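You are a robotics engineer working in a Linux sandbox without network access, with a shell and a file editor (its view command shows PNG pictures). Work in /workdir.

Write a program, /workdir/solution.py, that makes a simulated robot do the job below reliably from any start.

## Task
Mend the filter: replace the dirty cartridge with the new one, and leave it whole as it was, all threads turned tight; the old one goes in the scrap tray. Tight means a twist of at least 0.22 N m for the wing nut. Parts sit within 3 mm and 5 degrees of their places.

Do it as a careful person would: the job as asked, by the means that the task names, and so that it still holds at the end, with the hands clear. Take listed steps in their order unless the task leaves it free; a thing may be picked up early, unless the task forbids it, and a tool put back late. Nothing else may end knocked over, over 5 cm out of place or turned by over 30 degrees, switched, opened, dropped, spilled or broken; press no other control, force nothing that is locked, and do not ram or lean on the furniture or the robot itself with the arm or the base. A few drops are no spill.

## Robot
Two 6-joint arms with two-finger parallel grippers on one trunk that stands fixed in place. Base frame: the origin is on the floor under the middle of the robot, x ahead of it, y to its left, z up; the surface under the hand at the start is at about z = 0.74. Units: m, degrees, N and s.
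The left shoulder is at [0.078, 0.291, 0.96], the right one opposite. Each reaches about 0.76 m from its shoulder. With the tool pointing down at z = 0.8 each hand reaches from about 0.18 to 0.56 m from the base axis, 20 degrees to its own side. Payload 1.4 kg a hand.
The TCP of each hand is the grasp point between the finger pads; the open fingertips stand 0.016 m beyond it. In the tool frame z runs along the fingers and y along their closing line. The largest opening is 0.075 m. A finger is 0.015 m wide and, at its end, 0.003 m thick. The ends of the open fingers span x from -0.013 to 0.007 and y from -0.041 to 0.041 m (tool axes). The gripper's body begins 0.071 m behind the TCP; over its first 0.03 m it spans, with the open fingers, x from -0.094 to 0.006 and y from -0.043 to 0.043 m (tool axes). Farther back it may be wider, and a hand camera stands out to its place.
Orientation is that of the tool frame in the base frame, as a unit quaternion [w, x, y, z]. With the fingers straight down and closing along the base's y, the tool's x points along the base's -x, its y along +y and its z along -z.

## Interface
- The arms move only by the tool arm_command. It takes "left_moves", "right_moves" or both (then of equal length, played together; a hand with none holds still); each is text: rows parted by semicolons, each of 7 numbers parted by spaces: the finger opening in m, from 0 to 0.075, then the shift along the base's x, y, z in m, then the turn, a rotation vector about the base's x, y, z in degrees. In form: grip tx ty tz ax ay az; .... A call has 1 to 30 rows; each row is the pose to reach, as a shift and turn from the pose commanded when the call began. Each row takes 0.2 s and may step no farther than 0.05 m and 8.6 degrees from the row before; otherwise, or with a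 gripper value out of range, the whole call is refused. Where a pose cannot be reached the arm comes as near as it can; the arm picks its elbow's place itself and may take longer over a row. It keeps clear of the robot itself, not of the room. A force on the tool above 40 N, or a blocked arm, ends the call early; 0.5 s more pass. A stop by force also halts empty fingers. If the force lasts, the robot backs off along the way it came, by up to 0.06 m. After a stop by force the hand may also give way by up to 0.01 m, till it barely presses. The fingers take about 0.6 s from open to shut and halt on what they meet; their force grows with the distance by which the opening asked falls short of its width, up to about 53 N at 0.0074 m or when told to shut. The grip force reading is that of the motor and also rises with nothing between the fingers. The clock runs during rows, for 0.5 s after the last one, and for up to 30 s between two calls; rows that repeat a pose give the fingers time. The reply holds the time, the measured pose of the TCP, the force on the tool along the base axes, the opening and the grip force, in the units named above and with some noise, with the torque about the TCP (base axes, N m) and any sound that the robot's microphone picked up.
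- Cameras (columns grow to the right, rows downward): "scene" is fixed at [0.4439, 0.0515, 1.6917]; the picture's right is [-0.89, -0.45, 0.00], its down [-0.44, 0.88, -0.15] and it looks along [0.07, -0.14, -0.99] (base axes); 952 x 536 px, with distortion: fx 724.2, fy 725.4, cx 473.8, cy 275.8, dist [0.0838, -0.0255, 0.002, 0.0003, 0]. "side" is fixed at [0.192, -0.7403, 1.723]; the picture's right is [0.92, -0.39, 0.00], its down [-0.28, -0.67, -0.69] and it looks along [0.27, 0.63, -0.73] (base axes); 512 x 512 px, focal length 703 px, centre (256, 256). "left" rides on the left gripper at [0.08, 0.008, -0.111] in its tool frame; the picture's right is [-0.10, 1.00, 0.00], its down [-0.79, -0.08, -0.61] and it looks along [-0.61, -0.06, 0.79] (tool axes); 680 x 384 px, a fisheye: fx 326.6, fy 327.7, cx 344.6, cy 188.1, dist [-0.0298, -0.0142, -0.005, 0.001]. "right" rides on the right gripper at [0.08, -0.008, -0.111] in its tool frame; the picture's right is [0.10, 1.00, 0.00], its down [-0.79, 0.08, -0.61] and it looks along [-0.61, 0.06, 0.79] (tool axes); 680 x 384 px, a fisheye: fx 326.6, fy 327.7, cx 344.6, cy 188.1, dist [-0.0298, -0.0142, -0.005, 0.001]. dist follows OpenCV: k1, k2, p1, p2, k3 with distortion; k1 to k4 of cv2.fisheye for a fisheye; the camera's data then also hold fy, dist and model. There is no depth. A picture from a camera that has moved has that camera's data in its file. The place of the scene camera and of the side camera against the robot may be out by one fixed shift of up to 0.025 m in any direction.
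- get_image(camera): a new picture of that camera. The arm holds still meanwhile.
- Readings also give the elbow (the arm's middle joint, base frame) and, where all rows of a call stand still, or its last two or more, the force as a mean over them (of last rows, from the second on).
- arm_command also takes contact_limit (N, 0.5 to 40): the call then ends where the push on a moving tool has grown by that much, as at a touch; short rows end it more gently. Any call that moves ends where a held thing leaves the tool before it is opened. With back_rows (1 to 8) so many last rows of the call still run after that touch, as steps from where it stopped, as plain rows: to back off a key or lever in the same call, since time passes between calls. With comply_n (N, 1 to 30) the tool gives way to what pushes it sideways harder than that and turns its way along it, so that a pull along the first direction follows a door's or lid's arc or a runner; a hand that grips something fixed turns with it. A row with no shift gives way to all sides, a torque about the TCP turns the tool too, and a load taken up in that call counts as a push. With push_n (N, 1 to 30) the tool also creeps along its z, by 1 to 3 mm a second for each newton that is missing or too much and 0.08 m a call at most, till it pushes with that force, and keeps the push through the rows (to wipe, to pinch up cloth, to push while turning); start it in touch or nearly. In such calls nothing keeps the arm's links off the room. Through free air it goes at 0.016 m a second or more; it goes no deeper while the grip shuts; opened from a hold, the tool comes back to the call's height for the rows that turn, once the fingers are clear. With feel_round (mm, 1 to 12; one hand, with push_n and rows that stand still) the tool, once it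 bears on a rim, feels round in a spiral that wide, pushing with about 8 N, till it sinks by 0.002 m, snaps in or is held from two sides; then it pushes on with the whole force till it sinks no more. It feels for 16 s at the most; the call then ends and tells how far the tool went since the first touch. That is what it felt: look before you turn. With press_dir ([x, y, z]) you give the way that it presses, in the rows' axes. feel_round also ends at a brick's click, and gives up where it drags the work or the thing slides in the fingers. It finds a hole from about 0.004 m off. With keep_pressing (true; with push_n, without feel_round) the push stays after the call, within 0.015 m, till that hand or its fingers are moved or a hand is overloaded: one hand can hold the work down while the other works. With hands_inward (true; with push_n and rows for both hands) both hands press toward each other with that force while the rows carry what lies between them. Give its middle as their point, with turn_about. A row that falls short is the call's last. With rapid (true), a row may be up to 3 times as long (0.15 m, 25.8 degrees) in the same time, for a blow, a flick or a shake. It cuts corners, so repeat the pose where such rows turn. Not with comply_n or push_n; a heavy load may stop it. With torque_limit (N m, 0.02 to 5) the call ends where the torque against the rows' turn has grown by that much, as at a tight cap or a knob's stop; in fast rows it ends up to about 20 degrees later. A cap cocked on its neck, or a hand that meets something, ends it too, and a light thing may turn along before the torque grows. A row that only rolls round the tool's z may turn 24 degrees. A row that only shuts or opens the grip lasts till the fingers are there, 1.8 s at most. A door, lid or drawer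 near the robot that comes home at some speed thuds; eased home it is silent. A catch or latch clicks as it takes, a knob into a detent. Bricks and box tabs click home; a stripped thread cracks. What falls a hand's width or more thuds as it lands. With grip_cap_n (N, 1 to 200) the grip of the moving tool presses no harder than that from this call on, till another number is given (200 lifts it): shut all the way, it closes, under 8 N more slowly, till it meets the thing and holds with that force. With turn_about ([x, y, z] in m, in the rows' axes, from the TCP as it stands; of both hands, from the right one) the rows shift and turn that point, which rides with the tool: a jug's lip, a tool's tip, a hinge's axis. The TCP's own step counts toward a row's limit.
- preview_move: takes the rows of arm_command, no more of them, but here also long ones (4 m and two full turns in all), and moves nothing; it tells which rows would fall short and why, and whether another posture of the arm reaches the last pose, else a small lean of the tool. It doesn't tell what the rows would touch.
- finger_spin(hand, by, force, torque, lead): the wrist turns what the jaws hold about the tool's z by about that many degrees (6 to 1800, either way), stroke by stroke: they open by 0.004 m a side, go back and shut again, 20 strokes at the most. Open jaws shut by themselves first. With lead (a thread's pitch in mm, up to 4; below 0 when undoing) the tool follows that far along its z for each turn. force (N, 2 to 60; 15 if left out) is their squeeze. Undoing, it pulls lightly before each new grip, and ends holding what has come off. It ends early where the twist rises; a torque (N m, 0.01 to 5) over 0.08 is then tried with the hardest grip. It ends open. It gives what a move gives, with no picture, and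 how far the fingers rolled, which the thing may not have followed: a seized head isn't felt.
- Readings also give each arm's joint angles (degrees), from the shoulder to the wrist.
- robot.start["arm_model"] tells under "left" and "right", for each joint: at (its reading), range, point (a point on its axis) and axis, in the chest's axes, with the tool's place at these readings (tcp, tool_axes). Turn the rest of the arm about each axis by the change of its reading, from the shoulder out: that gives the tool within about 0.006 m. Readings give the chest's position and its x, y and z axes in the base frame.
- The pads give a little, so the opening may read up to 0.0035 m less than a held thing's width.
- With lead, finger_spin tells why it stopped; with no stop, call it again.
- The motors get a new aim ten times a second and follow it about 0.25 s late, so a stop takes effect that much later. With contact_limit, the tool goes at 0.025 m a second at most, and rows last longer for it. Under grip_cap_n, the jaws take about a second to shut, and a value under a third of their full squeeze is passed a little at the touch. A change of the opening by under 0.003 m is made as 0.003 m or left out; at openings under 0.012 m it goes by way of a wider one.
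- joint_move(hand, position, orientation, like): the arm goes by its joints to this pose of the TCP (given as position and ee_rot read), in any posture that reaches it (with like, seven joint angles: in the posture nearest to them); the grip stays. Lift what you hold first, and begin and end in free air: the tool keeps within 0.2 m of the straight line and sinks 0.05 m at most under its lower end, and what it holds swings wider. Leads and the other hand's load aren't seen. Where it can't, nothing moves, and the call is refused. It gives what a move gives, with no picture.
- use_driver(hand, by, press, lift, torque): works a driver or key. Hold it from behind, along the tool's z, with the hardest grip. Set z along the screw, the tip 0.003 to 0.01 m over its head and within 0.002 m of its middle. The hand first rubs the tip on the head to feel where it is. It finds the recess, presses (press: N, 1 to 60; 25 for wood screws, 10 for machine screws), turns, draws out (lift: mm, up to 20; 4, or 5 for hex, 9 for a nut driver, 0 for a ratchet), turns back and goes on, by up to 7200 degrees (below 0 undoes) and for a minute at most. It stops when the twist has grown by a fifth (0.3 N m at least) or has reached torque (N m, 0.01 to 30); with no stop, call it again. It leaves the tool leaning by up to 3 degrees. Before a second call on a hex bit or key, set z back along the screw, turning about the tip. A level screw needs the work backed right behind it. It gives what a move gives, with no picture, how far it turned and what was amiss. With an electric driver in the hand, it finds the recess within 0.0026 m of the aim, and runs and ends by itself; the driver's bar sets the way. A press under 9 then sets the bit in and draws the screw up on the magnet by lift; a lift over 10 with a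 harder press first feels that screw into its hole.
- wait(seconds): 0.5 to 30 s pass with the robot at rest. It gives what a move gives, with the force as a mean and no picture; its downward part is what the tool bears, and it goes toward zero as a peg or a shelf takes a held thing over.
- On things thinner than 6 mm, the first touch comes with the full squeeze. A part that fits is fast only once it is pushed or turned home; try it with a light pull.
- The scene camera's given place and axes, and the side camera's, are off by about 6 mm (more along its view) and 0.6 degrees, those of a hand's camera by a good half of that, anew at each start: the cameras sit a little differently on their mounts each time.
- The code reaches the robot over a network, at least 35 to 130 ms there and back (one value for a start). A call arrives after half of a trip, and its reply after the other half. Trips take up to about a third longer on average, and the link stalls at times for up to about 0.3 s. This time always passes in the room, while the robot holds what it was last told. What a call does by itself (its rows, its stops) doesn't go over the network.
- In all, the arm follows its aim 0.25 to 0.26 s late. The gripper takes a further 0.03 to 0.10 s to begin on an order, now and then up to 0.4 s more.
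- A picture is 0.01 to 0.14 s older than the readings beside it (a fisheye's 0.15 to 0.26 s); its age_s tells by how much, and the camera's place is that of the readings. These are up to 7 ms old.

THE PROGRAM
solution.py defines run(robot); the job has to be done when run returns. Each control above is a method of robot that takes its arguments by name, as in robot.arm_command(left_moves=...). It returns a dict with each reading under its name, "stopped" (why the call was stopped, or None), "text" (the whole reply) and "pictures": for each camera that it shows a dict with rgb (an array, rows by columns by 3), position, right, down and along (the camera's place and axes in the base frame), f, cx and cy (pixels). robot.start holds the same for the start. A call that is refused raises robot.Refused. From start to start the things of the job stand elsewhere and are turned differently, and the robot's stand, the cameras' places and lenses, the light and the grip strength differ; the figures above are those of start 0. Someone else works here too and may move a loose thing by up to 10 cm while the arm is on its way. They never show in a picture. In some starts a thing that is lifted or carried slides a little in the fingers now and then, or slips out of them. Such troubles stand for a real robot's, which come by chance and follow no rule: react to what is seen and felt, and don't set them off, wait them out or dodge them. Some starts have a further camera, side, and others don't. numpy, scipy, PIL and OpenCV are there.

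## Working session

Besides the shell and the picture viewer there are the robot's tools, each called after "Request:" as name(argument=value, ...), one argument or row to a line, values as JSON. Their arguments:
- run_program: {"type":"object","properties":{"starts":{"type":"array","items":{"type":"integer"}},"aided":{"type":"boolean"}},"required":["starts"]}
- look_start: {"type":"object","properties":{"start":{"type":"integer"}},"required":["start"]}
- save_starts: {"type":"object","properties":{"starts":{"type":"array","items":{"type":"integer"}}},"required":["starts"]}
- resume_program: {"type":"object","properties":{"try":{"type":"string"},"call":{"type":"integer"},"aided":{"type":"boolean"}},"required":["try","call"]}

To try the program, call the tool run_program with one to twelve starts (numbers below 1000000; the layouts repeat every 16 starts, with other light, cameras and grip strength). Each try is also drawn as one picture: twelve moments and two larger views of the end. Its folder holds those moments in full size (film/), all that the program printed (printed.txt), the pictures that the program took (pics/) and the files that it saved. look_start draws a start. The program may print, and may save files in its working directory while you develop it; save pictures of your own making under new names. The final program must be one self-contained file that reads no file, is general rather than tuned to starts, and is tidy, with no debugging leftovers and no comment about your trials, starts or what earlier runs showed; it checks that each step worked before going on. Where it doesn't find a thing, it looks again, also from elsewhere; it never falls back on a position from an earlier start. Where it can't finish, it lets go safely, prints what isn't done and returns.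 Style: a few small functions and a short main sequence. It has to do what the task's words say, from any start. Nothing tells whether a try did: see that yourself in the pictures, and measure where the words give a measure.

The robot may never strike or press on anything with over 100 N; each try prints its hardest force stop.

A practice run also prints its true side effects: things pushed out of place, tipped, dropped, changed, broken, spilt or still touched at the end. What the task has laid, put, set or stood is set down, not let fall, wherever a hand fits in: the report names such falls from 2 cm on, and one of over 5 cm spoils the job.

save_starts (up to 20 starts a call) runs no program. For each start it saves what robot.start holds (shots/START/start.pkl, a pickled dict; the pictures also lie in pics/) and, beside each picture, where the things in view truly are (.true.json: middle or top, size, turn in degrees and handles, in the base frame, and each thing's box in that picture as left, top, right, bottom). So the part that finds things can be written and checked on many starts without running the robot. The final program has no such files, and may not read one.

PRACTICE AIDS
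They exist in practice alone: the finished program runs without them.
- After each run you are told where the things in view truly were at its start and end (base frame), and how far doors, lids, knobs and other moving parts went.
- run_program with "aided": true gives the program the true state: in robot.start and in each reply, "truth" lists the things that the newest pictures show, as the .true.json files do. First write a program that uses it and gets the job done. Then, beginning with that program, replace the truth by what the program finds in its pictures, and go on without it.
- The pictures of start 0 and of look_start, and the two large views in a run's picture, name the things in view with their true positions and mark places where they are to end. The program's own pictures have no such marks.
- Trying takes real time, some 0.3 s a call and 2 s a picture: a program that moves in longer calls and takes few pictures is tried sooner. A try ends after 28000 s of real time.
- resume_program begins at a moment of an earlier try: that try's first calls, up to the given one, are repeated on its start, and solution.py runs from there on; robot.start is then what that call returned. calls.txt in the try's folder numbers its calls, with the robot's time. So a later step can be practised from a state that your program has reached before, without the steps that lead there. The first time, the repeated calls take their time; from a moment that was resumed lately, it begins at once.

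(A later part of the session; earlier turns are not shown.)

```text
truly, at the end (base frame, m): new cartridge middle [0.5, 0.05, 0.792], turned -125.0 degrees; finned filter cover middle [0.5, 0.05, 0.81], turned -90.0 degrees; wing nut middle [0.5, 0.05, 0.868], turned -178.0 degrees; dirty cartridge middle [0.552, -0.175, 0.766], turned -115.0 degrees; scrap top [0.55, -0.18, 0.744], turned -90.0 degrees; leaflet middle [0.773, -0.033, 0.873], turned -102.0 degrees; scrap tray middle [0.55, -0.18, 0.756], turned -90.0 degrees; front sprocket middle [0.28, 0.17, 0.748], turned -78.0 degrees; smallest silver gear middle [0.34, 0.29, 0.749], turned -94.0 degrees
yaw 21 tilt 1.2 share [0.54] marks 0.36 true [-1.0, -1.0, 144.0, -69.0, 4] err [ 1.4  1.3 -2.1] moved [ 0.5  0.2 -0.5 -0.2  1.4 -0.3] open 38.5 F[ 0.6 -0.6 -0.4] Tz -0.02
  [764] hold wing nut [  0.8   0.9 142.7] yaw 21 tilt 0.3 share [0.52] marks 0.32 true [-1.0, -0.0, 155.0, -69.0, 3] err [ 1.8  1.  -2.3] moved [-0.1 -0.1  0.4 -0.1  0.4 -0. ] open 38.5 F[ 4.2 -2.2  0.5] Tz 0.02
  [772] hold wing nut [ -0.1  -0.9 129.3] yaw 21 tilt 1.0 share [0.54] marks 0.34 true [-1.0, -2.0, 141.0, -69.0, 2] err [ 0.7  1.1 -1.7] moved [ 0.5  0.1 -0.9 -0.1 -0.8 -0.1] open 38.5 F[ 1.3 -1.2  0.2] Tz -0.02
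  [777] hold wing nut [ -2.1  -0.8 137.8] yaw 21 tilt 0.5 share [0.52] marks 0.36 true [-4.0, -2.0, 150.0, -70.0, 4] err [ 1.9  1.2 -2.2] moved [-0.4 -0.   0.3 -0.1 -0.2  0. ] open 38.5 F[-2.6  0.2 -2.2] Tz 0.00
  [790] hold wing nut [  1.5   0.8 116.8] yaw 21 tilt 2.3 share [0.52] marks 0.36 true [0.0, -0.0, 128.0, -69.0, 0] err [ 1.1  0.6 -1.2] moved [-0.1  0.3 -0.2 -0.6 -2.1  0.5] open 38.5 F[ 4.1 -2.8  3.7] Tz 0.02
wing nut: the left hand does not reach [ 0.  -0.   0.2]
wing nut: the wing nut is not to be seen
wing nut: the wing nut is not to be seen
wing nut: the wing nut is not to be seen
wing nut: the wing nut is not to be seen
wing nut: the wing nut is not to be seen
wing nut: the wing nut is not to be seen
Stopped: the wing nut could not be moved. Not done: fit the wing nut; tighten the wing nut.
Traceback (most recent call last):
  File "solution.py", line 917, in run
    try: _run(DBG["robot"])
         ~~~~^^^^^^^^^^^^^^
  File "solution.py", line 823, in run
    park(hand)
    ~~~~^^^^^^
  File "solution.py", line 469, in park
    travel(hand, hand.frame(hand.error) @ upright((0.32, side * 0.37, TABLE_Z), side * 10) @ grasp(0.27, 10))
    ~~~~~~^^^^^^^^^^^^^^^^^^^^^^^^^^^^^^^^^^^^^^^^^^^^^^^^^^^^^^^^^^^^^^^^^^^^^^^^^^^^^^^^^^^^^^^^^^^^^^^^^^^
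  File "solution.py", line 463, in travel
    if np.linalg.norm(gap(hand.where(), stop)) > 0.004 and (why := hand.move(stop)):
                                                                   ~~~~~~~~~^^^^^^
  File "solution.py", line 386, in move
    path = [joints := self.joints_for(shifted(start, d * k / n), joints) for k in range(1, n + 1)]
                      ~~~~~~~~~~~~~~~^^^^^^^^^^^^^^^^^^^^^^^^^^^^^^^^^^^
  File "solution.py", line 362, in joints_for
    raise Trouble(f"the {self.side} hand does not reach {target[:3, 3].round(3)}")
<run_path>.Trouble: the left hand does not reach [0.  0.  0.2]
END 804 t 707

start 7: the program ran to its end; ended at 1148 s after 897 calls; force stops 0; side effects: none; picture: runs/015_start7/film.png
truly, at the start (base frame, m): new cartridge middle [0.532, 0.247, 0.762], turned -103.0 degrees; finned filter cover middle [0.5, 0.05, 0.81], turned -90.0 degrees; wing nut middle [0.5, 0.05, 0.861], turned -90.0 degrees; scrap top [0.55, -0.18, 0.744], turned -90.0 degrees; scrap tray middle [0.55, -0.18, 0.756], turned -90.0 degrees; front sprocket middle [0.28, 0.17, 0.748], turned -78.0 degrees; smallest silver gear middle [0.34, 0.29, 0.749], turned -94.0 degrees
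truly, at the end (base frame, m): new cartridge middle [0.5, 0.05, 0.792], turned -126.0 degrees; finned filter cover middle [0.5, 0.05, 0.81], turned -91.0 degrees; wing nut middle [0.5, 0.05, 0.868], turned 1.0 degrees; dirty cartridge middle [0.549, -0.177, 0.766], turned -105.0 degrees; scrap top [0.55, -0.18, 0.744], turned -90.0 degrees; scrap tray middle [0.55, -0.18, 0.756], turned -90.0 degrees; leaflet middle [0.777, 0.063, 0.873], turned -78.0 degrees; front sprocket middle [0.28, 0.17, 0.748], turned -78.0 degrees; smallest silver gear middle [0.34, 0.29, 0.749], turned -94.0 degrees
, -0.0, 70.0, -91.0, 0] err [-0.7  0.8  1. ] 
STEP 12 fit the wing nut call 843 t 729
  [846] spot wing nut [-115.2   32.    -0. ] yaw 146 tilt 0.0 share [0.6, 0.1] marks 0.52 true [-115.0, 32.0, 10.0, 56.0, 0] err [-0.2 -0.  -0. ] 
  [850] spot wing nut [-115.4   32.    -0.2] yaw 146 tilt 0.0 share [0.6] marks 0.42 true [-115.0, 32.0, 10.0, 56.0, 0] err [-0.4 -0.  -0.2] 
  [865] hold wing nut [-115.7   33.5   12. ] yaw -34 tilt 0.7 share [0.55] marks 0.34 true [-115.0, 33.0, 23.0, 56.0, 1] err [-0.8  0.5 -1. ] moved [ 0.3 -0.2 -0.2  0.  -1.   0.3] open 38.6 F[-0.6  0.5 -1.3] Tz -0.03
  [869] hold wing nut [ -2.8  -3.3 151.3] yaw 20 tilt 2.9 share [0.59] marks 0.32 true [-4.0, -4.0, 163.0, 110.0, 1] err [ 0.7  0.6 -1.7] moved [-1.3 -0.2  1.3  0.3 -2.8 -0.2] open 38.6 F[ 0.6 -0.8  1. ] Tz -0.04
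  [886] hold wing nut [  1.5   0.9 117. ] yaw 21 tilt 3.5 share [0.57] marks 0.38 true [0.0, -0.0, 129.0, 111.0, 0] err [ 1.   0.7 -2. ] moved [-0.7  0.2  0.8 -0.1 -3.2  0.2] open 38.6 F[ 4.4 -3.2  2.1] Tz 0.01
wing nut: the left hand does not reach [-0.2  0.1 -0.2]
wing nut: the wing nut is not to be seen
wing nut: the wing nut is not to be seen
wing nut: the wing nut is not to be seen
wing nut: the wing nut is not to be seen
wing nut: the wing nut is not to be seen
wing nut: the wing nut is not to be seen
Stopped: the wing nut could not be moved. Not done: fit the wing nut; tighten the wing nut.
Traceback (most recent call last):
  File "solution.py", line 917, in run
    try: _run(DBG["robot"])
         ~~~~^^^^^^^^^^^^^^
  File "solution.py", line 823, in run
    park(hand)
    ~~~~^^^^^^
  File "solution.py", line 469, in park
    travel(hand, hand.frame(hand.error) @ upright((0.32, side * 0.37, TABLE_Z), side * 10) @ grasp(0.27, 10))
    ~~~~~~^^^^^^^^^^^^^^^^^^^^^^^^^^^^^^^^^^^^^^^^^^^^^^^^^^^^^^^^^^^^^^^^^^^^^^^^^^^^^^^^^^^^^^^^^^^^^^^^^^^
  File "solution.py", line 463, in travel
    if np.linalg.norm(gap(hand.where(), stop)) > 0.004 and (why := hand.move(stop)):
                                                                   ~~~~~~~~~^^^^^^
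  File "solution.py", line 386, in move
    path = [joints := self.joints_for(shifted(start, d * k / n), joints) for k in range(1, n + 1)]
                      ~~~~~~~~~~~~~~~^^^^^^^^^^^^^^^^^^^^^^^^^^^^^^^^^^^
  File "solution.py", line 362, in joints_for
    raise Trouble(f"the {self.side} hand does not reach {target[:3, 3].round(3)}")
<run_path>.Trouble: the left hand does not reach [-0.2  0.1 -0.2]
END 897 t 772

start 8: the program ran to its end; ended at 1439 s after 970 calls; force stops 0; side effects: none; picture: runs/015_start8/film.png
truly, at the start (base frame, m): new cartridge middle [0.53, 0.274, 0.762], turned -89.0 degrees; finned filter cover middle [0.5, 0.05, 0.81], turned -90.0 degrees; wing nut middle [0.5, 0.05, 0.861], turned -90.0 degrees; scrap top [0.55, -0.18, 0.744], turned -90.0 degrees; front sprocket middle [0.28, 0.17, 0.748], turned -78.0 degrees; smallest silver gear middle [0.34, 0.29, 0.749], turned -94.0 degrees; scrap tray middle [0.55, -0.18, 0.756], turned -90.0 degrees
truly, at the end (base frame, m): new cartridge middle [0.5, 0.05, 0.792], turned -115.0 degrees; finned filter cover middle [0.5, 0.05, 0.81], turned -89.0 degrees; wing nut middle [0.5, 0.05, 0.861], turned -90.0 degrees; dirty cartridge middle [0.551, -0.177, 0.766], turned -114.0 degrees; scrap top [0.55, -0.18, 0.744], turned -90.0 degrees; smallest silver gear middle [0.34, 0.29, 0.749], turned -94.0 degrees; front sprocket middle [0.28, 0.17, 0.748], turned -78.0 degrees; scrap tray middle [0.55, -0.18, 0.756], turned -90.0 degrees
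ks 0.41 true [0.0, -0.0, 127.0, 82.0, 0] err [ 0.  0. -1.] 
  [840] nut wing nut [  0.    0.  115.4] yaw -10 tilt 0.0 share [0.57] marks 0.40 true [0.0, -0.0, 126.0, -99.0, 0] err [ 0.   0.  -0.6] 
  [855] nut wing nut [  0.    0.  114.7] yaw 171 tilt 0.0 share [0.53] marks 0.41 true [0.0, -0.0, 125.0, 82.0, 0] err [ 0.   0.  -0.3] 
  [868] nut wing nut [  0.    0.  114.1] yaw 172 tilt 0.0 share [0.48] marks 0.42 true [0.0, -0.0, 125.0, -97.0, 0] err [ 0.   0.  -0.9] 
  [880] nut wing nut [  0.    0.  113.4] yaw 171 tilt 0.0 share [0.5] marks 0.41 true [0.0, -0.0, 124.0, 82.0, 0] err [ 0.   0.  -0.6] 
  [892] nut wing nut [  0.    0.  112.7] yaw 170 tilt 0.0 share [0.46] marks 0.43 true [0.0, -0.0, 123.0, -98.0, 0] err [ 0.   0.  -0.3] 
  [904] nut wing nut [  0.    0.  112.1] yaw -8 tilt 0.0 share [0.48] marks 0.41 true [0.0, -0.0, 123.0, 83.0, 0] err [ 0.   0.  -0.9] 
  [918] nut wing nut [  0.    0.  111.5] yaw 172 tilt 0.0 share [0.49] marks 0.42 true [0.0, -0.0, 122.0, -97.0, 0] err [ 0.   0.  -0.5] 
  [931] nut wing nut [  0.    0.  110.9] yaw -8 tilt 0.0 share [0.44] marks 0.43 true [0.0, -0.0, 122.0, 83.0, 0] err [ 0.   0.  -1.1] 
  [945] nut wing nut [  0.    0.  110.4] yaw 15 tilt 0.0 share [0.46] marks 0.42 true [0.0, -0.0, 121.0, -76.0, 0] err [ 0.   0.  -0.6] 
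     # 949 arm_command ['stopped in row 3 (left hand): the torque grew by the amount asked; the commanded pose is now the measured one']
     stroke -1 lead 0 True stopped in row 3 (left hand): the torque grew by the amount  open 38.5 F[-3.3  1.8 -0.6] Tz -0.13
  [952] nut wing nut [  0.    0.  110.4] yaw 10 tilt 0.0 share [0.49] marks 0.40 true [0.0, -0.0, 121.0, -79.0, 0] err [ 0.   0.  -0.6] 
     # 956 arm_command ['stopped in row 7 (left hand): the torque grew by the amount asked; the commanded pose is now the measured one']
     stroke -1 lead 6 True stopped in row 7 (left hand): the torque grew by the amount  open 38.5 F[1.4 0.3 0.8] Tz -0.06
  [959] nut wing nut [  0.    0.  110.5] yaw 1 tilt 0.0 share [0.51] marks 0.44 true [0.0, -0.0, 121.0, -88.0, 0] err [ 0.   0.  -0.5] 
     # 963 arm_command ['stopped in row 3 (left hand): the torque grew by the amount asked; the commanded pose is now the measured one']
     stroke -1 lead 6 True stopped in row 3 (left hand): the torque grew by the amount  open 38.5 F[-0.5 -0.7 -0.6] Tz -0.07
  [965] nut wing nut [  0.    0.  110.5] yaw -0 tilt 0.0 share [0.5] marks 0.45 true [0.0, -0.0, 121.0, -90.0, 0] err [ 0.   0.  -0.5] 
END 970 t 888

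start 9: the program ran to its end; ended at 738 s after 478 calls; force stops 0; side effects: none; picture: runs/015_start9/film.png
truly, at the start (base frame, m): new cartridge middle [0.554, 0.199, 0.762], turned -117.0 degrees; finned filter cover middle [0.5, 0.05, 0.81], turned -90.0 degrees; wing nut middle [0.5, 0.05, 0.861], turned -90.0 degrees; scrap top [0.55, -0.18, 0.744], turned -90.0 degrees; front sprocket middle [0.28, 0.17, 0.748], turned -78.0 degrees; smallest silver gear middle [0.34, 0.29, 0.749], turned -94.0 degrees; scrap tray middle [0.55, -0.18, 0.756], turned -90.0 degrees
truly, at the end (base frame, m): new cartridge middle [0.554, 0.199, 0.762], turned -117.0 degrees; filter spring middle [0.5, 0.05, 0.823], turned -90.0 degrees; finned filter cover middle [0.264, 0.018, 0.773], turned -88.0 degrees; wing nut middle [0.385, 0.082, 0.75], turned -124.0 degrees; dirty cartridge middle [0.5, 0.05, 0.792], turned -90.0 degrees; scrap top [0.55, -0.18, 0.744], turned -90.0 degrees; smallest silver gear middle [0.34, 0.29, 0.749], turned -94.0 degrees; front sprocket middle [0.28, 0.17, 0.748], turned -78.0 degrees; scrap tray middle [0.55, -0.18, 0.756], turned -90.0 degrees
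rue [-236.0, -32.0, 33.0, -88.0, 90] 
  [406] spot cover None share [0.0] marks 0.57 true [-236.0, -32.0, 33.0, -88.0, 90] 
  [409] spot cover None share [0.19, 0.05] marks 0.55 true [-236.0, -32.0, 33.0, -88.0, 90] 
  [412] spot cover None share [0.11, 0.0] marks 0.57 true [-236.0, -32.0, 33.0, -88.0, 90] 
  [415] spot cover None share [0.15, 0.0] marks 0.59 true [-236.0, -32.0, 33.0, -88.0, 90] 
  [418] spot cover None share [0.0] marks 0.38 true [-236.0, -32.0, 33.0, -88.0, 90] 
  [421] spot cover None share [0.0, 0.0] marks 0.60 true [-236.0, -32.0, 33.0, -88.0, 90] 
  [424] spot cover None share [0.0] marks 0.52 true [-236.0, -32.0, 33.0, -88.0, 90] 
cover: the cover is not to be seen
  [428] spot cover None share [0.1] marks 0.57 true [-236.0, -32.0, 33.0, -88.0, 90] 
  [431] spot cover None share [0.0] marks 0.57 true [-236.0, -32.0, 33.0, -88.0, 90] 
  [433] spot cover None share [0.18, 0.05] marks 0.55 true [-236.0, -32.0, 33.0, -88.0, 90] 
  [436] spot cover None share [0.11, 0.0] marks 0.57 true [-236.0, -32.0, 33.0, -88.0, 90] 
  [439] spot cover None share [0.14, 0.0] marks 0.60 true [-236.0, -32.0, 33.0, -88.0, 90] 
  [442] spot cover None share [0.0] marks 0.38 true [-236.0, -32.0, 33.0, -88.0, 90] 
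  [445] spot cover None share [0.0, 0.0] marks 0.59 true [-236.0, -32.0, 33.0, -88.0, 90] 
  [448] spot cover None share [0.0] marks 0.51 true [-236.0, -32.0, 33.0, -88.0, 90] 
cover: the cover is not to be seen
  [452] spot cover None share [0.11] marks 0.56 true [-236.0, -32.0, 33.0, -88.0, 90] 
  [455] spot cover None share [0.0] marks 0.57 true [-236.0, -32.0, 33.0, -88.0, 90] 
  [458] spot cover None share [0.18, 0.06] marks 0.56 true [-236.0, -32.0, 33.0, -88.0, 90] 
  [461] spot cover None share [0.11, 0.0] marks 0.57 true [-236.0, -32.0, 33.0, -88.0, 90] 
  [464] spot cover None share [0.16, 0.0] marks 0.60 true [-236.0, -32.0, 33.0, -88.0, 90] 
  [467] spot cover None share [0.0] marks 0.39 true [-236.0, -32.0, 33.0, -88.0, 90] 
  [470] spot cover None share [0.0, 0.0] marks 0.60 true [-236.0, -32.0, 33.0, -88.0, 90] 
  [473] spot cover None share [0.0] marks 0.52 true [-236.0, -32.0, 33.0, -88.0, 90] 
cover: the cover is not to be seen
Stopped: the cover could not be moved. Not done: take off the cover; take off the spring; clear the left hand; sight the right hand; put the dirty cartridge in the scrap tray; clear the right hand; fit the new cartridge; fit the spring; fit the cover; fit the wing nut; tighten the wing nut.
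END 478 t 513

start 10: the program ran to its end; ended at 341 s after 187 calls; force stops 0; side effects: none; picture: runs/015_start10/film.png
truly, at the start (base frame, m): new cartridge middle [0.521, 0.294, 0.762], turned -125.0 degrees; finned filter cover middle [0.5, 0.05, 0.81], turned -90.0 degrees; wing nut middle [0.5, 0.05, 0.861], turned -90.0 degrees; scrap top [0.55, -0.18, 0.744], turned -90.0 degrees; front sprocket middle [0.28, 0.17, 0.748], turned -78.0 degrees; smallest silver gear middle [0.34, 0.29, 0.749], turned -94.0 degrees; scrap tray middle [0.55, -0.18, 0.756], turned -90.0 degrees
truly, at the end (base frame, m): new cartridge middle [0.521, 0.294, 0.762], turned -125.0 degrees; finned filter cover middle [0.5, 0.05, 0.81], turned -91.0 degrees; wing nut middle [0.5, 0.05, 0.867], turned -50.0 degrees; scrap top [0.55, -0.18, 0.744], turned -90.0 degrees; smallest silver gear middle [0.34, 0.29, 0.749], turned -94.0 degrees; front sprocket middle [0.28, 0.17, 0.748], turned -78.0 degrees; scrap tray middle [0.55, -0.18, 0.756], turned -90.0 degrees
 110.7] yaw 0 tilt 0.4 share [0.05, 0.21, 0.35] marks 0.39 true [0.0, -0.0, 121.0, -90.0, 0] err [ 0.7  0.2 -0.3] 
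  [34] nut wing nut [  0.    0.  110.3] yaw 179 tilt 0.0 share [0.37] marks 0.25 true [0.0, -0.0, 121.0, -90.0, 0] err [ 0.   0.  -0.7] 
     stroke 1 lead 6 False  open 16.3 F[11.5 -7.6  1.5] Tz -0.01
  [41] nut wing nut [  0.    0.  110.6] yaw 132 tilt 0.0 share [0.45] marks 0.25 true [0.0, -0.0, 121.0, 41.0, 0] err [ 0.   0.  -0.4] 
     stroke 1 lead 6 True  open 38.4 F[ 9.2 -5.   1.8] Tz -0.13
  [49] nut wing nut [  0.    0.  111.1] yaw 160 tilt 0.0 share [0.51] marks 0.38 true [0.0, -0.0, 122.0, 71.0, 0] err [ 0.   0.  -0.9] 
  [61] nut wing nut [  0.    0.  111.4] yaw 131 tilt 0.0 share [0.46] marks 0.26 true [0.0, -0.0, 122.0, -139.0, 0] err [ 0.   0.  -0.6] 
  [76] nut wing nut [  0.   0. 112.] yaw 129 tilt 0.0 share [0.47] marks 0.26 true [0.0, -0.0, 123.0, 38.0, 0] err [ 0.  0. -1.] 
  [92] nut wing nut [  0.    0.  112.6] yaw 132 tilt 0.0 share [0.45] marks 0.27 true [0.0, -0.0, 123.0, -139.0, 0] err [ 0.   0.  -0.4] 
  [105] nut wing nut [  0.    0.  113.4] yaw 114 tilt 0.0 share [0.51] marks 0.27 true [0.0, -0.0, 124.0, 24.0, 0] err [ 0.   0.  -0.6] 
  [118] nut wing nut [  0.    0.  114.1] yaw 130 tilt 0.0 share [0.5] marks 0.26 true [0.0, -0.0, 125.0, -141.0, 0] err [ 0.   0.  -0.9] 
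  [132] nut wing nut [  0.    0.  114.6] yaw 123 tilt 0.0 share [0.58] marks 0.26 true [0.0, -0.0, 125.0, 32.0, 0] err [ 0.   0.  -0.4] 
  [145] nut wing nut [  0.    0.  115.2] yaw 131 tilt 0.0 share [0.55] marks 0.27 true [0.0, -0.0, 126.0, -140.0, 0] err [ 0.   0.  -0.8] 
  [158] nut wing nut [  0.    0.  115.8] yaw 127 tilt 0.0 share [0.56] marks 0.27 true [0.0, -0.0, 126.0, 36.0, 0] err [ 0.   0.  -0.2] 
  [171] nut wing nut [  0.    0.  116.4] yaw 129 tilt 0.0 share [0.56] marks 0.28 true [0.0, -0.0, 127.0, -143.0, 0] err [ 0.   0.  -0.6] 
  [181] hold wing nut [  3.   -1.3 116.1] yaw 41 tilt 1.9 share [0.51] marks 0.25 true [0.0, -0.0, 127.0, -50.0, 0] err [ 2.8 -1.6 -0.9] moved [ 3.2  5.4  8.4 -2.1 -1.4  0.4] open 38.8 F[-6.2  3.2 -5.4] Tz -0.05
wing nut: the left hand does not reach [-0.  -0.   0.2]
Stopped: the left hand does not reach [-0.  -0.   0.2]. Not done: take off the wing nut; take off the cover; take off the spring; clear the left hand; sight the right hand; put the dirty cartridge in the scrap tray; clear the right hand; fit the new cartridge; fit the spring; fit the cover; fit the wing nut; tighten the wing nut.
END 187 t 248

start 11: the program ran to its end; ended at 1563 s after 1135 calls; force stops 0; side effects: none; picture: runs/015_start11/film.png
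truly, at the start (base frame, m): new cartridge middle [0.564, 0.205, 0.762], turned -88.0 degrees; finned filter cover middle [0.5, 0.05, 0.81], turned -90.0 degrees; wing nut middle [0.5, 0.05, 0.861], turned -90.0 degrees; scrap top [0.55, -0.18, 0.744], turned -90.0 degrees; front sprocket middle [0.28, 0.17, 0.748], turned -78.0 degrees; smallest silver gear middle [0.34, 0.29, 0.749], turned -94.0 degrees; scrap tray middle [0.55, -0.18, 0.756], turned -90.0 degrees
truly, at the end (base frame, m): new cartridge middle [0.5, 0.05, 0.792], turned -107.0 degrees; finned filter cover middle [0.5, 0.05, 0.81], turned -93.0 degrees; wing nut middle [0.5, 0.05, 0.861], turned -92.0 degrees; dirty cartridge middle [0.547, -0.178, 0.766], turned -113.0 degrees; scrap top [0.55, -0.18, 0.744], turned -90.0 degrees; smallest silver gear middle [0.34, 0.29, 0.749], turned -94.0 degrees; front sprocket middle [0.28, 0.17, 0.748], turned -78.0 degrees; scrap tray middle [0.55, -0.18, 0.756], turned -90.0 degrees
0.0, 127.0, 82.0, 0] err [ 0.   0.  -1.1] 
  [990] nut wing nut [  0.    0.  115.4] yaw 171 tilt 0.0 share [0.57] marks 0.42 true [0.0, -0.0, 126.0, -98.0, 0] err [ 0.   0.  -0.6] 
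  [1004] nut wing nut [  0.    0.  114.9] yaw -9 tilt 0.0 share [0.56] marks 0.42 true [0.0, -0.0, 125.0, 82.0, 0] err [ 0.   0.  -0.1] 
  [1019] nut wing nut [  0.    0.  114.2] yaw 171 tilt 0.0 share [0.54] marks 0.42 true [0.0, -0.0, 125.0, -98.0, 0] err [ 0.   0.  -0.8] 
  [1034] nut wing nut [  0.    0.  113.4] yaw 170 tilt 0.0 share [0.48] marks 0.44 true [0.0, -0.0, 124.0, 81.0, 0] err [ 0.   0.  -0.6] 
  [1049] nut wing nut [  0.    0.  112.7] yaw -8 tilt 0.0 share [0.49] marks 0.43 true [0.0, -0.0, 123.0, -98.0, 0] err [ 0.   0.  -0.3] 
  [1064] nut wing nut [  0.    0.  112.1] yaw 171 tilt 0.0 share [0.45] marks 0.43 true [0.0, -0.0, 123.0, 82.0, 0] err [ 0.   0.  -0.9] 
  [1078] nut wing nut [  0.    0.  111.7] yaw 172 tilt 0.0 share [0.47] marks 0.44 true [0.0, -0.0, 122.0, -98.0, 0] err [ 0.   0.  -0.3] 
  [1093] nut wing nut [  0.    0.  110.9] yaw 172 tilt 0.0 share [0.46] marks 0.44 true [0.0, -0.0, 122.0, 83.0, 0] err [ 0.   0.  -1.1] 
  [1107] nut wing nut [  0.    0.  110.4] yaw 15 tilt 0.0 share [0.48] marks 0.44 true [0.0, -0.0, 121.0, -75.0, 0] err [ 0.   0.  -0.6] 
     # 1112 arm_command ['stopped in row 3 (left hand): the torque grew by the amount asked; the commanded pose is now the measured one']
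     stroke -1 lead 0 True stopped in row 3 (left hand): the torque grew by the amount  open 38.7 F[-2.8  1.7 -1.5] Tz -0.08
  [1115] nut wing nut [  0.    0.  110.5] yaw 10 tilt 0.0 share [0.47] marks 0.44 true [0.0, -0.0, 121.0, -80.0, 0] err [ 0.   0.  -0.5] 
     # 1119 arm_command ['stopped in row 7 (left hand): the torque grew by the amount asked; the commanded pose is now the measured one']
     stroke -1 lead 6 True stopped in row 7 (left hand): the torque grew by the amount  open 38.6 F[-1.9  1.8  0. ] Tz -0.09
  [1122] nut wing nut [  0.    0.  110.6] yaw 1 tilt 0.0 share [0.47] marks 0.46 true [0.0, -0.0, 121.0, -88.0, 0] err [ 0.   0.  -0.4] 
     # 1127 arm_command ['stopped in row 4 (left hand): the torque grew by the amount asked; the commanded pose is now the measured one']
     stroke -1 lead 6 True stopped in row 4 (left hand): the torque grew by the amount  open 38.2 F[0.2 0.4 0.2] Tz -0.07
  [1129] nut wing nut [  0.    0.  110.5] yaw -2 tilt 0.0 share [0.47] marks 0.45 true [0.0, -0.0, 121.0, -92.0, 0] err [ 0.   0.  -0.5] 
END 1135 t 981

start 12: the program ran to its end; ended at 1473 s after 1042 calls; force stops 0; side effects: none; picture: runs/015_start12/film.png
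truly, at the start (base frame, m): new cartridge middle [0.507, 0.231, 0.762], turned -53.0 degrees; finned filter cover middle [0.5, 0.05, 0.81], turned -90.0 degrees; wing nut middle [0.5, 0.05, 0.861], turned -90.0 degrees; scrap top [0.55, -0.18, 0.744], turned -90.0 degrees; front sprocket middle [0.28, 0.17, 0.748], turned -78.0 degrees; smallest silver gear middle [0.34, 0.29, 0.749], turned -94.0 degrees; scrap tray middle [0.55, -0.18, 0.756], turned -90.0 degrees
truly, at the end (base frame, m): new cartridge middle [0.5, 0.05, 0.792], turned -74.0 degrees; finned filter cover middle [0.5, 0.05, 0.81], turned -98.0 degrees; wing nut middle [0.5, 0.05, 0.861], turned -94.0 degrees; dirty cartridge middle [0.554, -0.179, 0.766], turned -115.0 degrees; scrap top [0.55, -0.18, 0.744], turned -90.0 degrees; smallest silver gear middle [0.34, 0.29, 0.749], turned -94.0 degrees; front sprocket middle [0.28, 0.17, 0.748], turned -78.0 degrees; scrap tray middle [0.55, -0.18, 0.756], turned -90.0 degrees
41 true [0.0, -0.0, 127.0, 101.0, 0] err [ 0.   0.  -0.7] 
  [910] nut wing nut [  0.    0.  115.6] yaw -8 tilt 0.0 share [0.52] marks 0.40 true [0.0, -0.0, 126.0, -97.0, 0] err [ 0.   0.  -0.4] 
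  [924] nut wing nut [  0.    0.  114.9] yaw -5 tilt 0.0 share [0.5] marks 0.41 true [0.0, -0.0, 125.0, 85.0, 0] err [ 0.   0.  -0.1] 
  [937] nut wing nut [  0.    0.  114.2] yaw -9 tilt 0.0 share [0.51] marks 0.41 true [0.0, -0.0, 125.0, -98.0, 0] err [ 0.   0.  -0.8] 
  [950] nut wing nut [  0.    0.  113.7] yaw 179 tilt 0.0 share [0.48] marks 0.42 true [0.0, -0.0, 124.0, 90.0, 0] err [ 0.   0.  -0.3] 
  [964] nut wing nut [  0.    0.  113.3] yaw 10 tilt 0.0 share [0.48] marks 0.41 true [0.0, -0.0, 123.0, -80.0, 0] err [0.  0.  0.3] 
  [977] nut wing nut [  0.    0.  112.3] yaw 171 tilt 0.0 share [0.46] marks 0.41 true [0.0, -0.0, 123.0, 82.0, 0] err [ 0.   0.  -0.7] 
  [991] nut wing nut [  0.   0. 112.] yaw 12 tilt 0.0 share [0.48] marks 0.41 true [0.0, -0.0, 122.0, -78.0, 0] err [ 0.  0. -0.] 
  [1003] nut wing nut [  0.    0.  111.2] yaw -2 tilt 0.0 share [0.46] marks 0.43 true [0.0, -0.0, 122.0, 89.0, 0] err [ 0.   0.  -0.8] 
  [1016] nut wing nut [  0.    0.  110.8] yaw 15 tilt 0.0 share [0.44] marks 0.41 true [0.0, -0.0, 121.0, -75.0, 0] err [ 0.   0.  -0.2] 
     # 1020 arm_command ['stopped in row 3 (left hand): the torque grew by the amount asked; the commanded pose is now the measured one']
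     stroke -1 lead 0 True stopped in row 3 (left hand): the torque grew by the amount  open 38.9 F[-4.5  3.4 -2.3] Tz -0.11
  [1023] nut wing nut [  0.    0.  110.6] yaw 9 tilt 0.0 share [0.42] marks 0.42 true [0.0, -0.0, 121.0, -81.0, 0] err [ 0.   0.  -0.4] 
     # 1028 arm_command ['stopped in row 9 (left hand): the torque grew by the amount asked; the commanded pose is now the measured one']
     stroke -1 lead 6 True stopped in row 9 (left hand): the torque grew by the amount  open 38.6 F[ 2.1 -2.5  0.1] Tz -0.01
  [1031] nut wing nut [  0.    0.  110.7] yaw 177 tilt 0.0 share [0.41] marks 0.43 true [0.0, -0.0, 121.0, -93.0, 0] err [ 0.   0.  -0.3] 
     # 1034 arm_command ['stopped in row 3 (left hand): the torque grew by the amount asked; the commanded pose is now the measured one']
     stroke -1 lead 6 True stopped in row 3 (left hand): the torque grew by the amount  open 38.4 F[-1.8  0.8 -1.2] Tz -0.13
  [1036] nut wing nut [  0.    0.  110.7] yaw -3 tilt 0.0 share [0.44] marks 0.44 true [0.0, -0.0, 121.0, -94.0, 0] err [ 0.   0.  -0.3] 
END 1042 t 946

start 13: the program ran to its end; ended at 1432 s after 993 calls; force stops 0; side effects: none; picture: runs/015_start13/film.png
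truly, at the start (base frame, m): new cartridge middle [0.492, 0.25, 0.762], turned -61.0 degrees; finned filter cover middle [0.5, 0.05, 0.81], turned -90.0 degrees; wing nut middle [0.5, 0.05, 0.861], turned -90.0 degrees; scrap top [0.55, -0.18, 0.744], turned -90.0 degrees; front sprocket middle [0.28, 0.17, 0.748], turned -78.0 degrees; smallest silver gear middle [0.34, 0.29, 0.749], turned -94.0 degrees; scrap tray middle [0.55, -0.18, 0.756], turned -90.0 degrees
truly, at the end (base frame, m): new cartridge middle [0.5, 0.05, 0.792], turned -84.0 degrees; finned filter cover middle [0.5, 0.05, 0.81], turned -90.0 degrees; wing nut middle [0.5, 0.05, 0.861], turned 87.0 degrees; dirty cartridge middle [0.555, -0.175, 0.766], turned -114.0 degrees; scrap top [0.55, -0.18, 0.744], turned -90.0 degrees; smallest silver gear middle [0.34, 0.29, 0.749], turned -94.0 degrees; front sprocket middle [0.28, 0.17, 0.748], turned -78.0 degrees; scrap tray middle [0.55, -0.18, 0.756], turned -90.0 degrees
s 0.41 true [0.0, -0.0, 127.0, -81.0, 0] err [ 0.   0.  -0.7] 
  [859] nut wing nut [  0.    0.  115.6] yaw 170 tilt 0.0 share [0.57] marks 0.41 true [0.0, -0.0, 126.0, 80.0, 0] err [ 0.   0.  -0.4] 
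  [871] nut wing nut [  0.    0.  115.1] yaw 12 tilt 0.0 share [0.58] marks 0.42 true [0.0, -0.0, 125.0, -79.0, 0] err [0.  0.  0.1] 
  [888] nut wing nut [  0.    0.  114.5] yaw 170 tilt 0.0 share [0.57] marks 0.42 true [0.0, -0.0, 125.0, 81.0, 0] err [ 0.   0.  -0.5] 
  [902] nut wing nut [  0.    0.  113.8] yaw 7 tilt 0.0 share [0.55] marks 0.42 true [0.0, -0.0, 124.0, -83.0, 0] err [ 0.   0.  -0.2] 
  [916] nut wing nut [  0.    0.  113.1] yaw -9 tilt 0.0 share [0.51] marks 0.42 true [0.0, -0.0, 123.0, 82.0, 0] err [0.  0.  0.1] 
  [928] nut wing nut [  0.    0.  112.6] yaw -175 tilt 0.0 share [0.51] marks 0.42 true [0.0, -0.0, 123.0, -84.0, 0] err [ 0.   0.  -0.4] 
  [941] nut wing nut [  0.    0.  111.9] yaw 10 tilt 0.0 share [0.48] marks 0.43 true [0.0, -0.0, 122.0, 100.0, 0] err [ 0.   0.  -0.1] 
  [953] nut wing nut [  0.    0.  111.3] yaw 172 tilt 0.0 share [0.48] marks 0.43 true [0.0, -0.0, 122.0, -97.0, 0] err [ 0.   0.  -0.7] 
  [965] nut wing nut [  0.    0.  110.8] yaw 14 tilt 0.0 share [0.49] marks 0.43 true [0.0, -0.0, 121.0, 103.0, 0] err [ 0.   0.  -0.2] 
     # 970 arm_command ['stopped in row 3 (left hand): the torque grew by the amount asked; the commanded pose is now the measured one']
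     stroke -1 lead 0 True stopped in row 3 (left hand): the torque grew by the amount  open 38.6 F[-3.9  3.2 -1.8] Tz -0.15
  [973] nut wing nut [  0.    0.  110.8] yaw 8 tilt 0.0 share [0.47] marks 0.43 true [0.0, -0.0, 121.0, 99.0, 0] err [ 0.   0.  -0.2] 
     # 979 arm_command ['stopped in row 9 (left hand): the torque grew by the amount asked; the commanded pose is now the measured one']
     stroke -1 lead 6 True stopped in row 9 (left hand): the torque grew by the amount  open 38.4 F[-2.   1.4  0.2] Tz -0.07
  [982] nut wing nut [  0.    0.  110.8] yaw 178 tilt 0.0 share [0.46] marks 0.43 true [0.0, -0.0, 121.0, 88.0, 0] err [ 0.   0.  -0.2] 
     # 986 arm_command ['stopped in row 3 (left hand): the torque grew by the amount asked; the commanded pose is now the measured one']
     stroke -1 lead 6 True stopped in row 3 (left hand): the torque grew by the amount  open 38.4 F[-3.1  2.1 -2.2] Tz -0.13
  [988] nut wing nut [  0.    0.  110.7] yaw 177 tilt 0.0 share [0.47] marks 0.46 true [0.0, -0.0, 121.0, 87.0, 0] err [ 0.   0.  -0.3] 
END 993 t 905

start 14: the program ran to its end; ended at 1393 s after 987 calls; force stops 0; side effects: none; picture: runs/015_start14/film.png
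truly, at the start (base frame, m): new cartridge middle [0.525, 0.199, 0.762], turned -98.0 degrees; finned filter cover middle [0.5, 0.05, 0.81], turned -90.0 degrees; wing nut middle [0.5, 0.05, 0.861], turned -90.0 degrees; scrap top [0.55, -0.18, 0.744], turned -90.0 degrees; front sprocket middle [0.28, 0.17, 0.748], turned -78.0 degrees; smallest silver gear middle [0.34, 0.29, 0.749], turned -94.0 degrees; scrap tray middle [0.55, -0.18, 0.756], turned -90.0 degrees
truly, at the end (base frame, m): new cartridge middle [0.5, 0.05, 0.792], turned -116.0 degrees; finned filter cover middle [0.5, 0.05, 0.81], turned -90.0 degrees; wing nut middle [0.5, 0.05, 0.861], turned -91.0 degrees; dirty cartridge middle [0.551, -0.175, 0.766], turned -113.0 degrees; scrap top [0.55, -0.18, 0.744], turned -90.0 degrees; smallest silver gear middle [0.34, 0.29, 0.749], turned -94.0 degrees; front sprocket middle [0.28, 0.17, 0.748], turned -78.0 degrees; scrap tray middle [0.55, -0.18, 0.756], turned -90.0 degrees
0.41 true [0.0, -0.0, 127.0, 83.0, 0] err [ 0.   0.  -1.2] 
  [851] nut wing nut [  0.    0.  115.2] yaw 171 tilt 0.0 share [0.5] marks 0.43 true [0.0, -0.0, 126.0, -98.0, 0] err [ 0.   0.  -0.8] 
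  [864] nut wing nut [  0.    0.  114.6] yaw 170 tilt 0.0 share [0.5] marks 0.42 true [0.0, -0.0, 125.0, 81.0, 0] err [ 0.   0.  -0.4] 
  [879] nut wing nut [  0.   0. 114.] yaw -9 tilt 0.0 share [0.47] marks 0.42 true [0.0, -0.0, 125.0, -98.0, 0] err [ 0.  0. -1.] 
  [891] nut wing nut [  0.    0.  113.4] yaw 169 tilt 0.0 share [0.43] marks 0.43 true [0.0, -0.0, 124.0, 81.0, 0] err [ 0.   0.  -0.6] 
  [905] nut wing nut [  0.    0.  112.7] yaw 171 tilt 0.0 share [0.48] marks 0.42 true [0.0, -0.0, 123.0, -98.0, 0] err [ 0.   0.  -0.3] 
  [920] nut wing nut [  0.    0.  112.1] yaw 171 tilt 0.0 share [0.47] marks 0.43 true [0.0, -0.0, 123.0, 82.0, 0] err [ 0.   0.  -0.9] 
  [933] nut wing nut [  0.    0.  111.5] yaw -9 tilt 0.0 share [0.43] marks 0.43 true [0.0, -0.0, 122.0, -98.0, 0] err [ 0.   0.  -0.5] 
  [948] nut wing nut [  0.    0.  110.8] yaw 171 tilt 0.0 share [0.45] marks 0.42 true [0.0, -0.0, 122.0, 82.0, 0] err [ 0.   0.  -1.2] 
  [962] nut wing nut [  0.    0.  110.2] yaw 13 tilt 0.0 share [0.45] marks 0.43 true [0.0, -0.0, 121.0, -77.0, 0] err [ 0.   0.  -0.8] 
     # 966 arm_command ['stopped in row 3 (left hand): the torque grew by the amount asked; the commanded pose is now the measured one']
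     stroke -1 lead 0 True stopped in row 3 (left hand): the torque grew by the amount  open 38.6 F[-4.8  2.8 -3.4] Tz -0.12
  [969] nut wing nut [  0.    0.  110.2] yaw 10 tilt 0.0 share [0.45] marks 0.42 true [0.0, -0.0, 121.0, -80.0, 0] err [ 0.   0.  -0.8] 
     # 973 arm_command ['stopped in row 4 (left hand): the torque grew by the amount asked; the commanded pose is now the measured one']
     stroke -1 lead 6 True stopped in row 4 (left hand): the torque grew by the amount  open 38.3 F[-2.1  1.1 -1.1] Tz -0.07
  [976] nut wing nut [  0.    0.  110.2] yaw -174 tilt 0.0 share [0.45] marks 0.44 true [0.0, -0.0, 121.0, -83.0, 0] err [ 0.   0.  -0.8] 
     # 980 arm_command ['stopped in row 7 (left hand): the torque grew by the amount asked; the commanded pose is now the measured one']
     stroke -1 lead 6 True stopped in row 7 (left hand): the torque grew by the amount  open 38.5 F[-5.6  4.1  0.5] Tz -0.09
  [982] nut wing nut [  0.    0.  110.3] yaw -2 tilt 0.0 share [0.44] marks 0.45 true [0.0, -0.0, 121.0, -91.0, 0] err [ 0.   0.  -0.7] 
END 987 t 897
```

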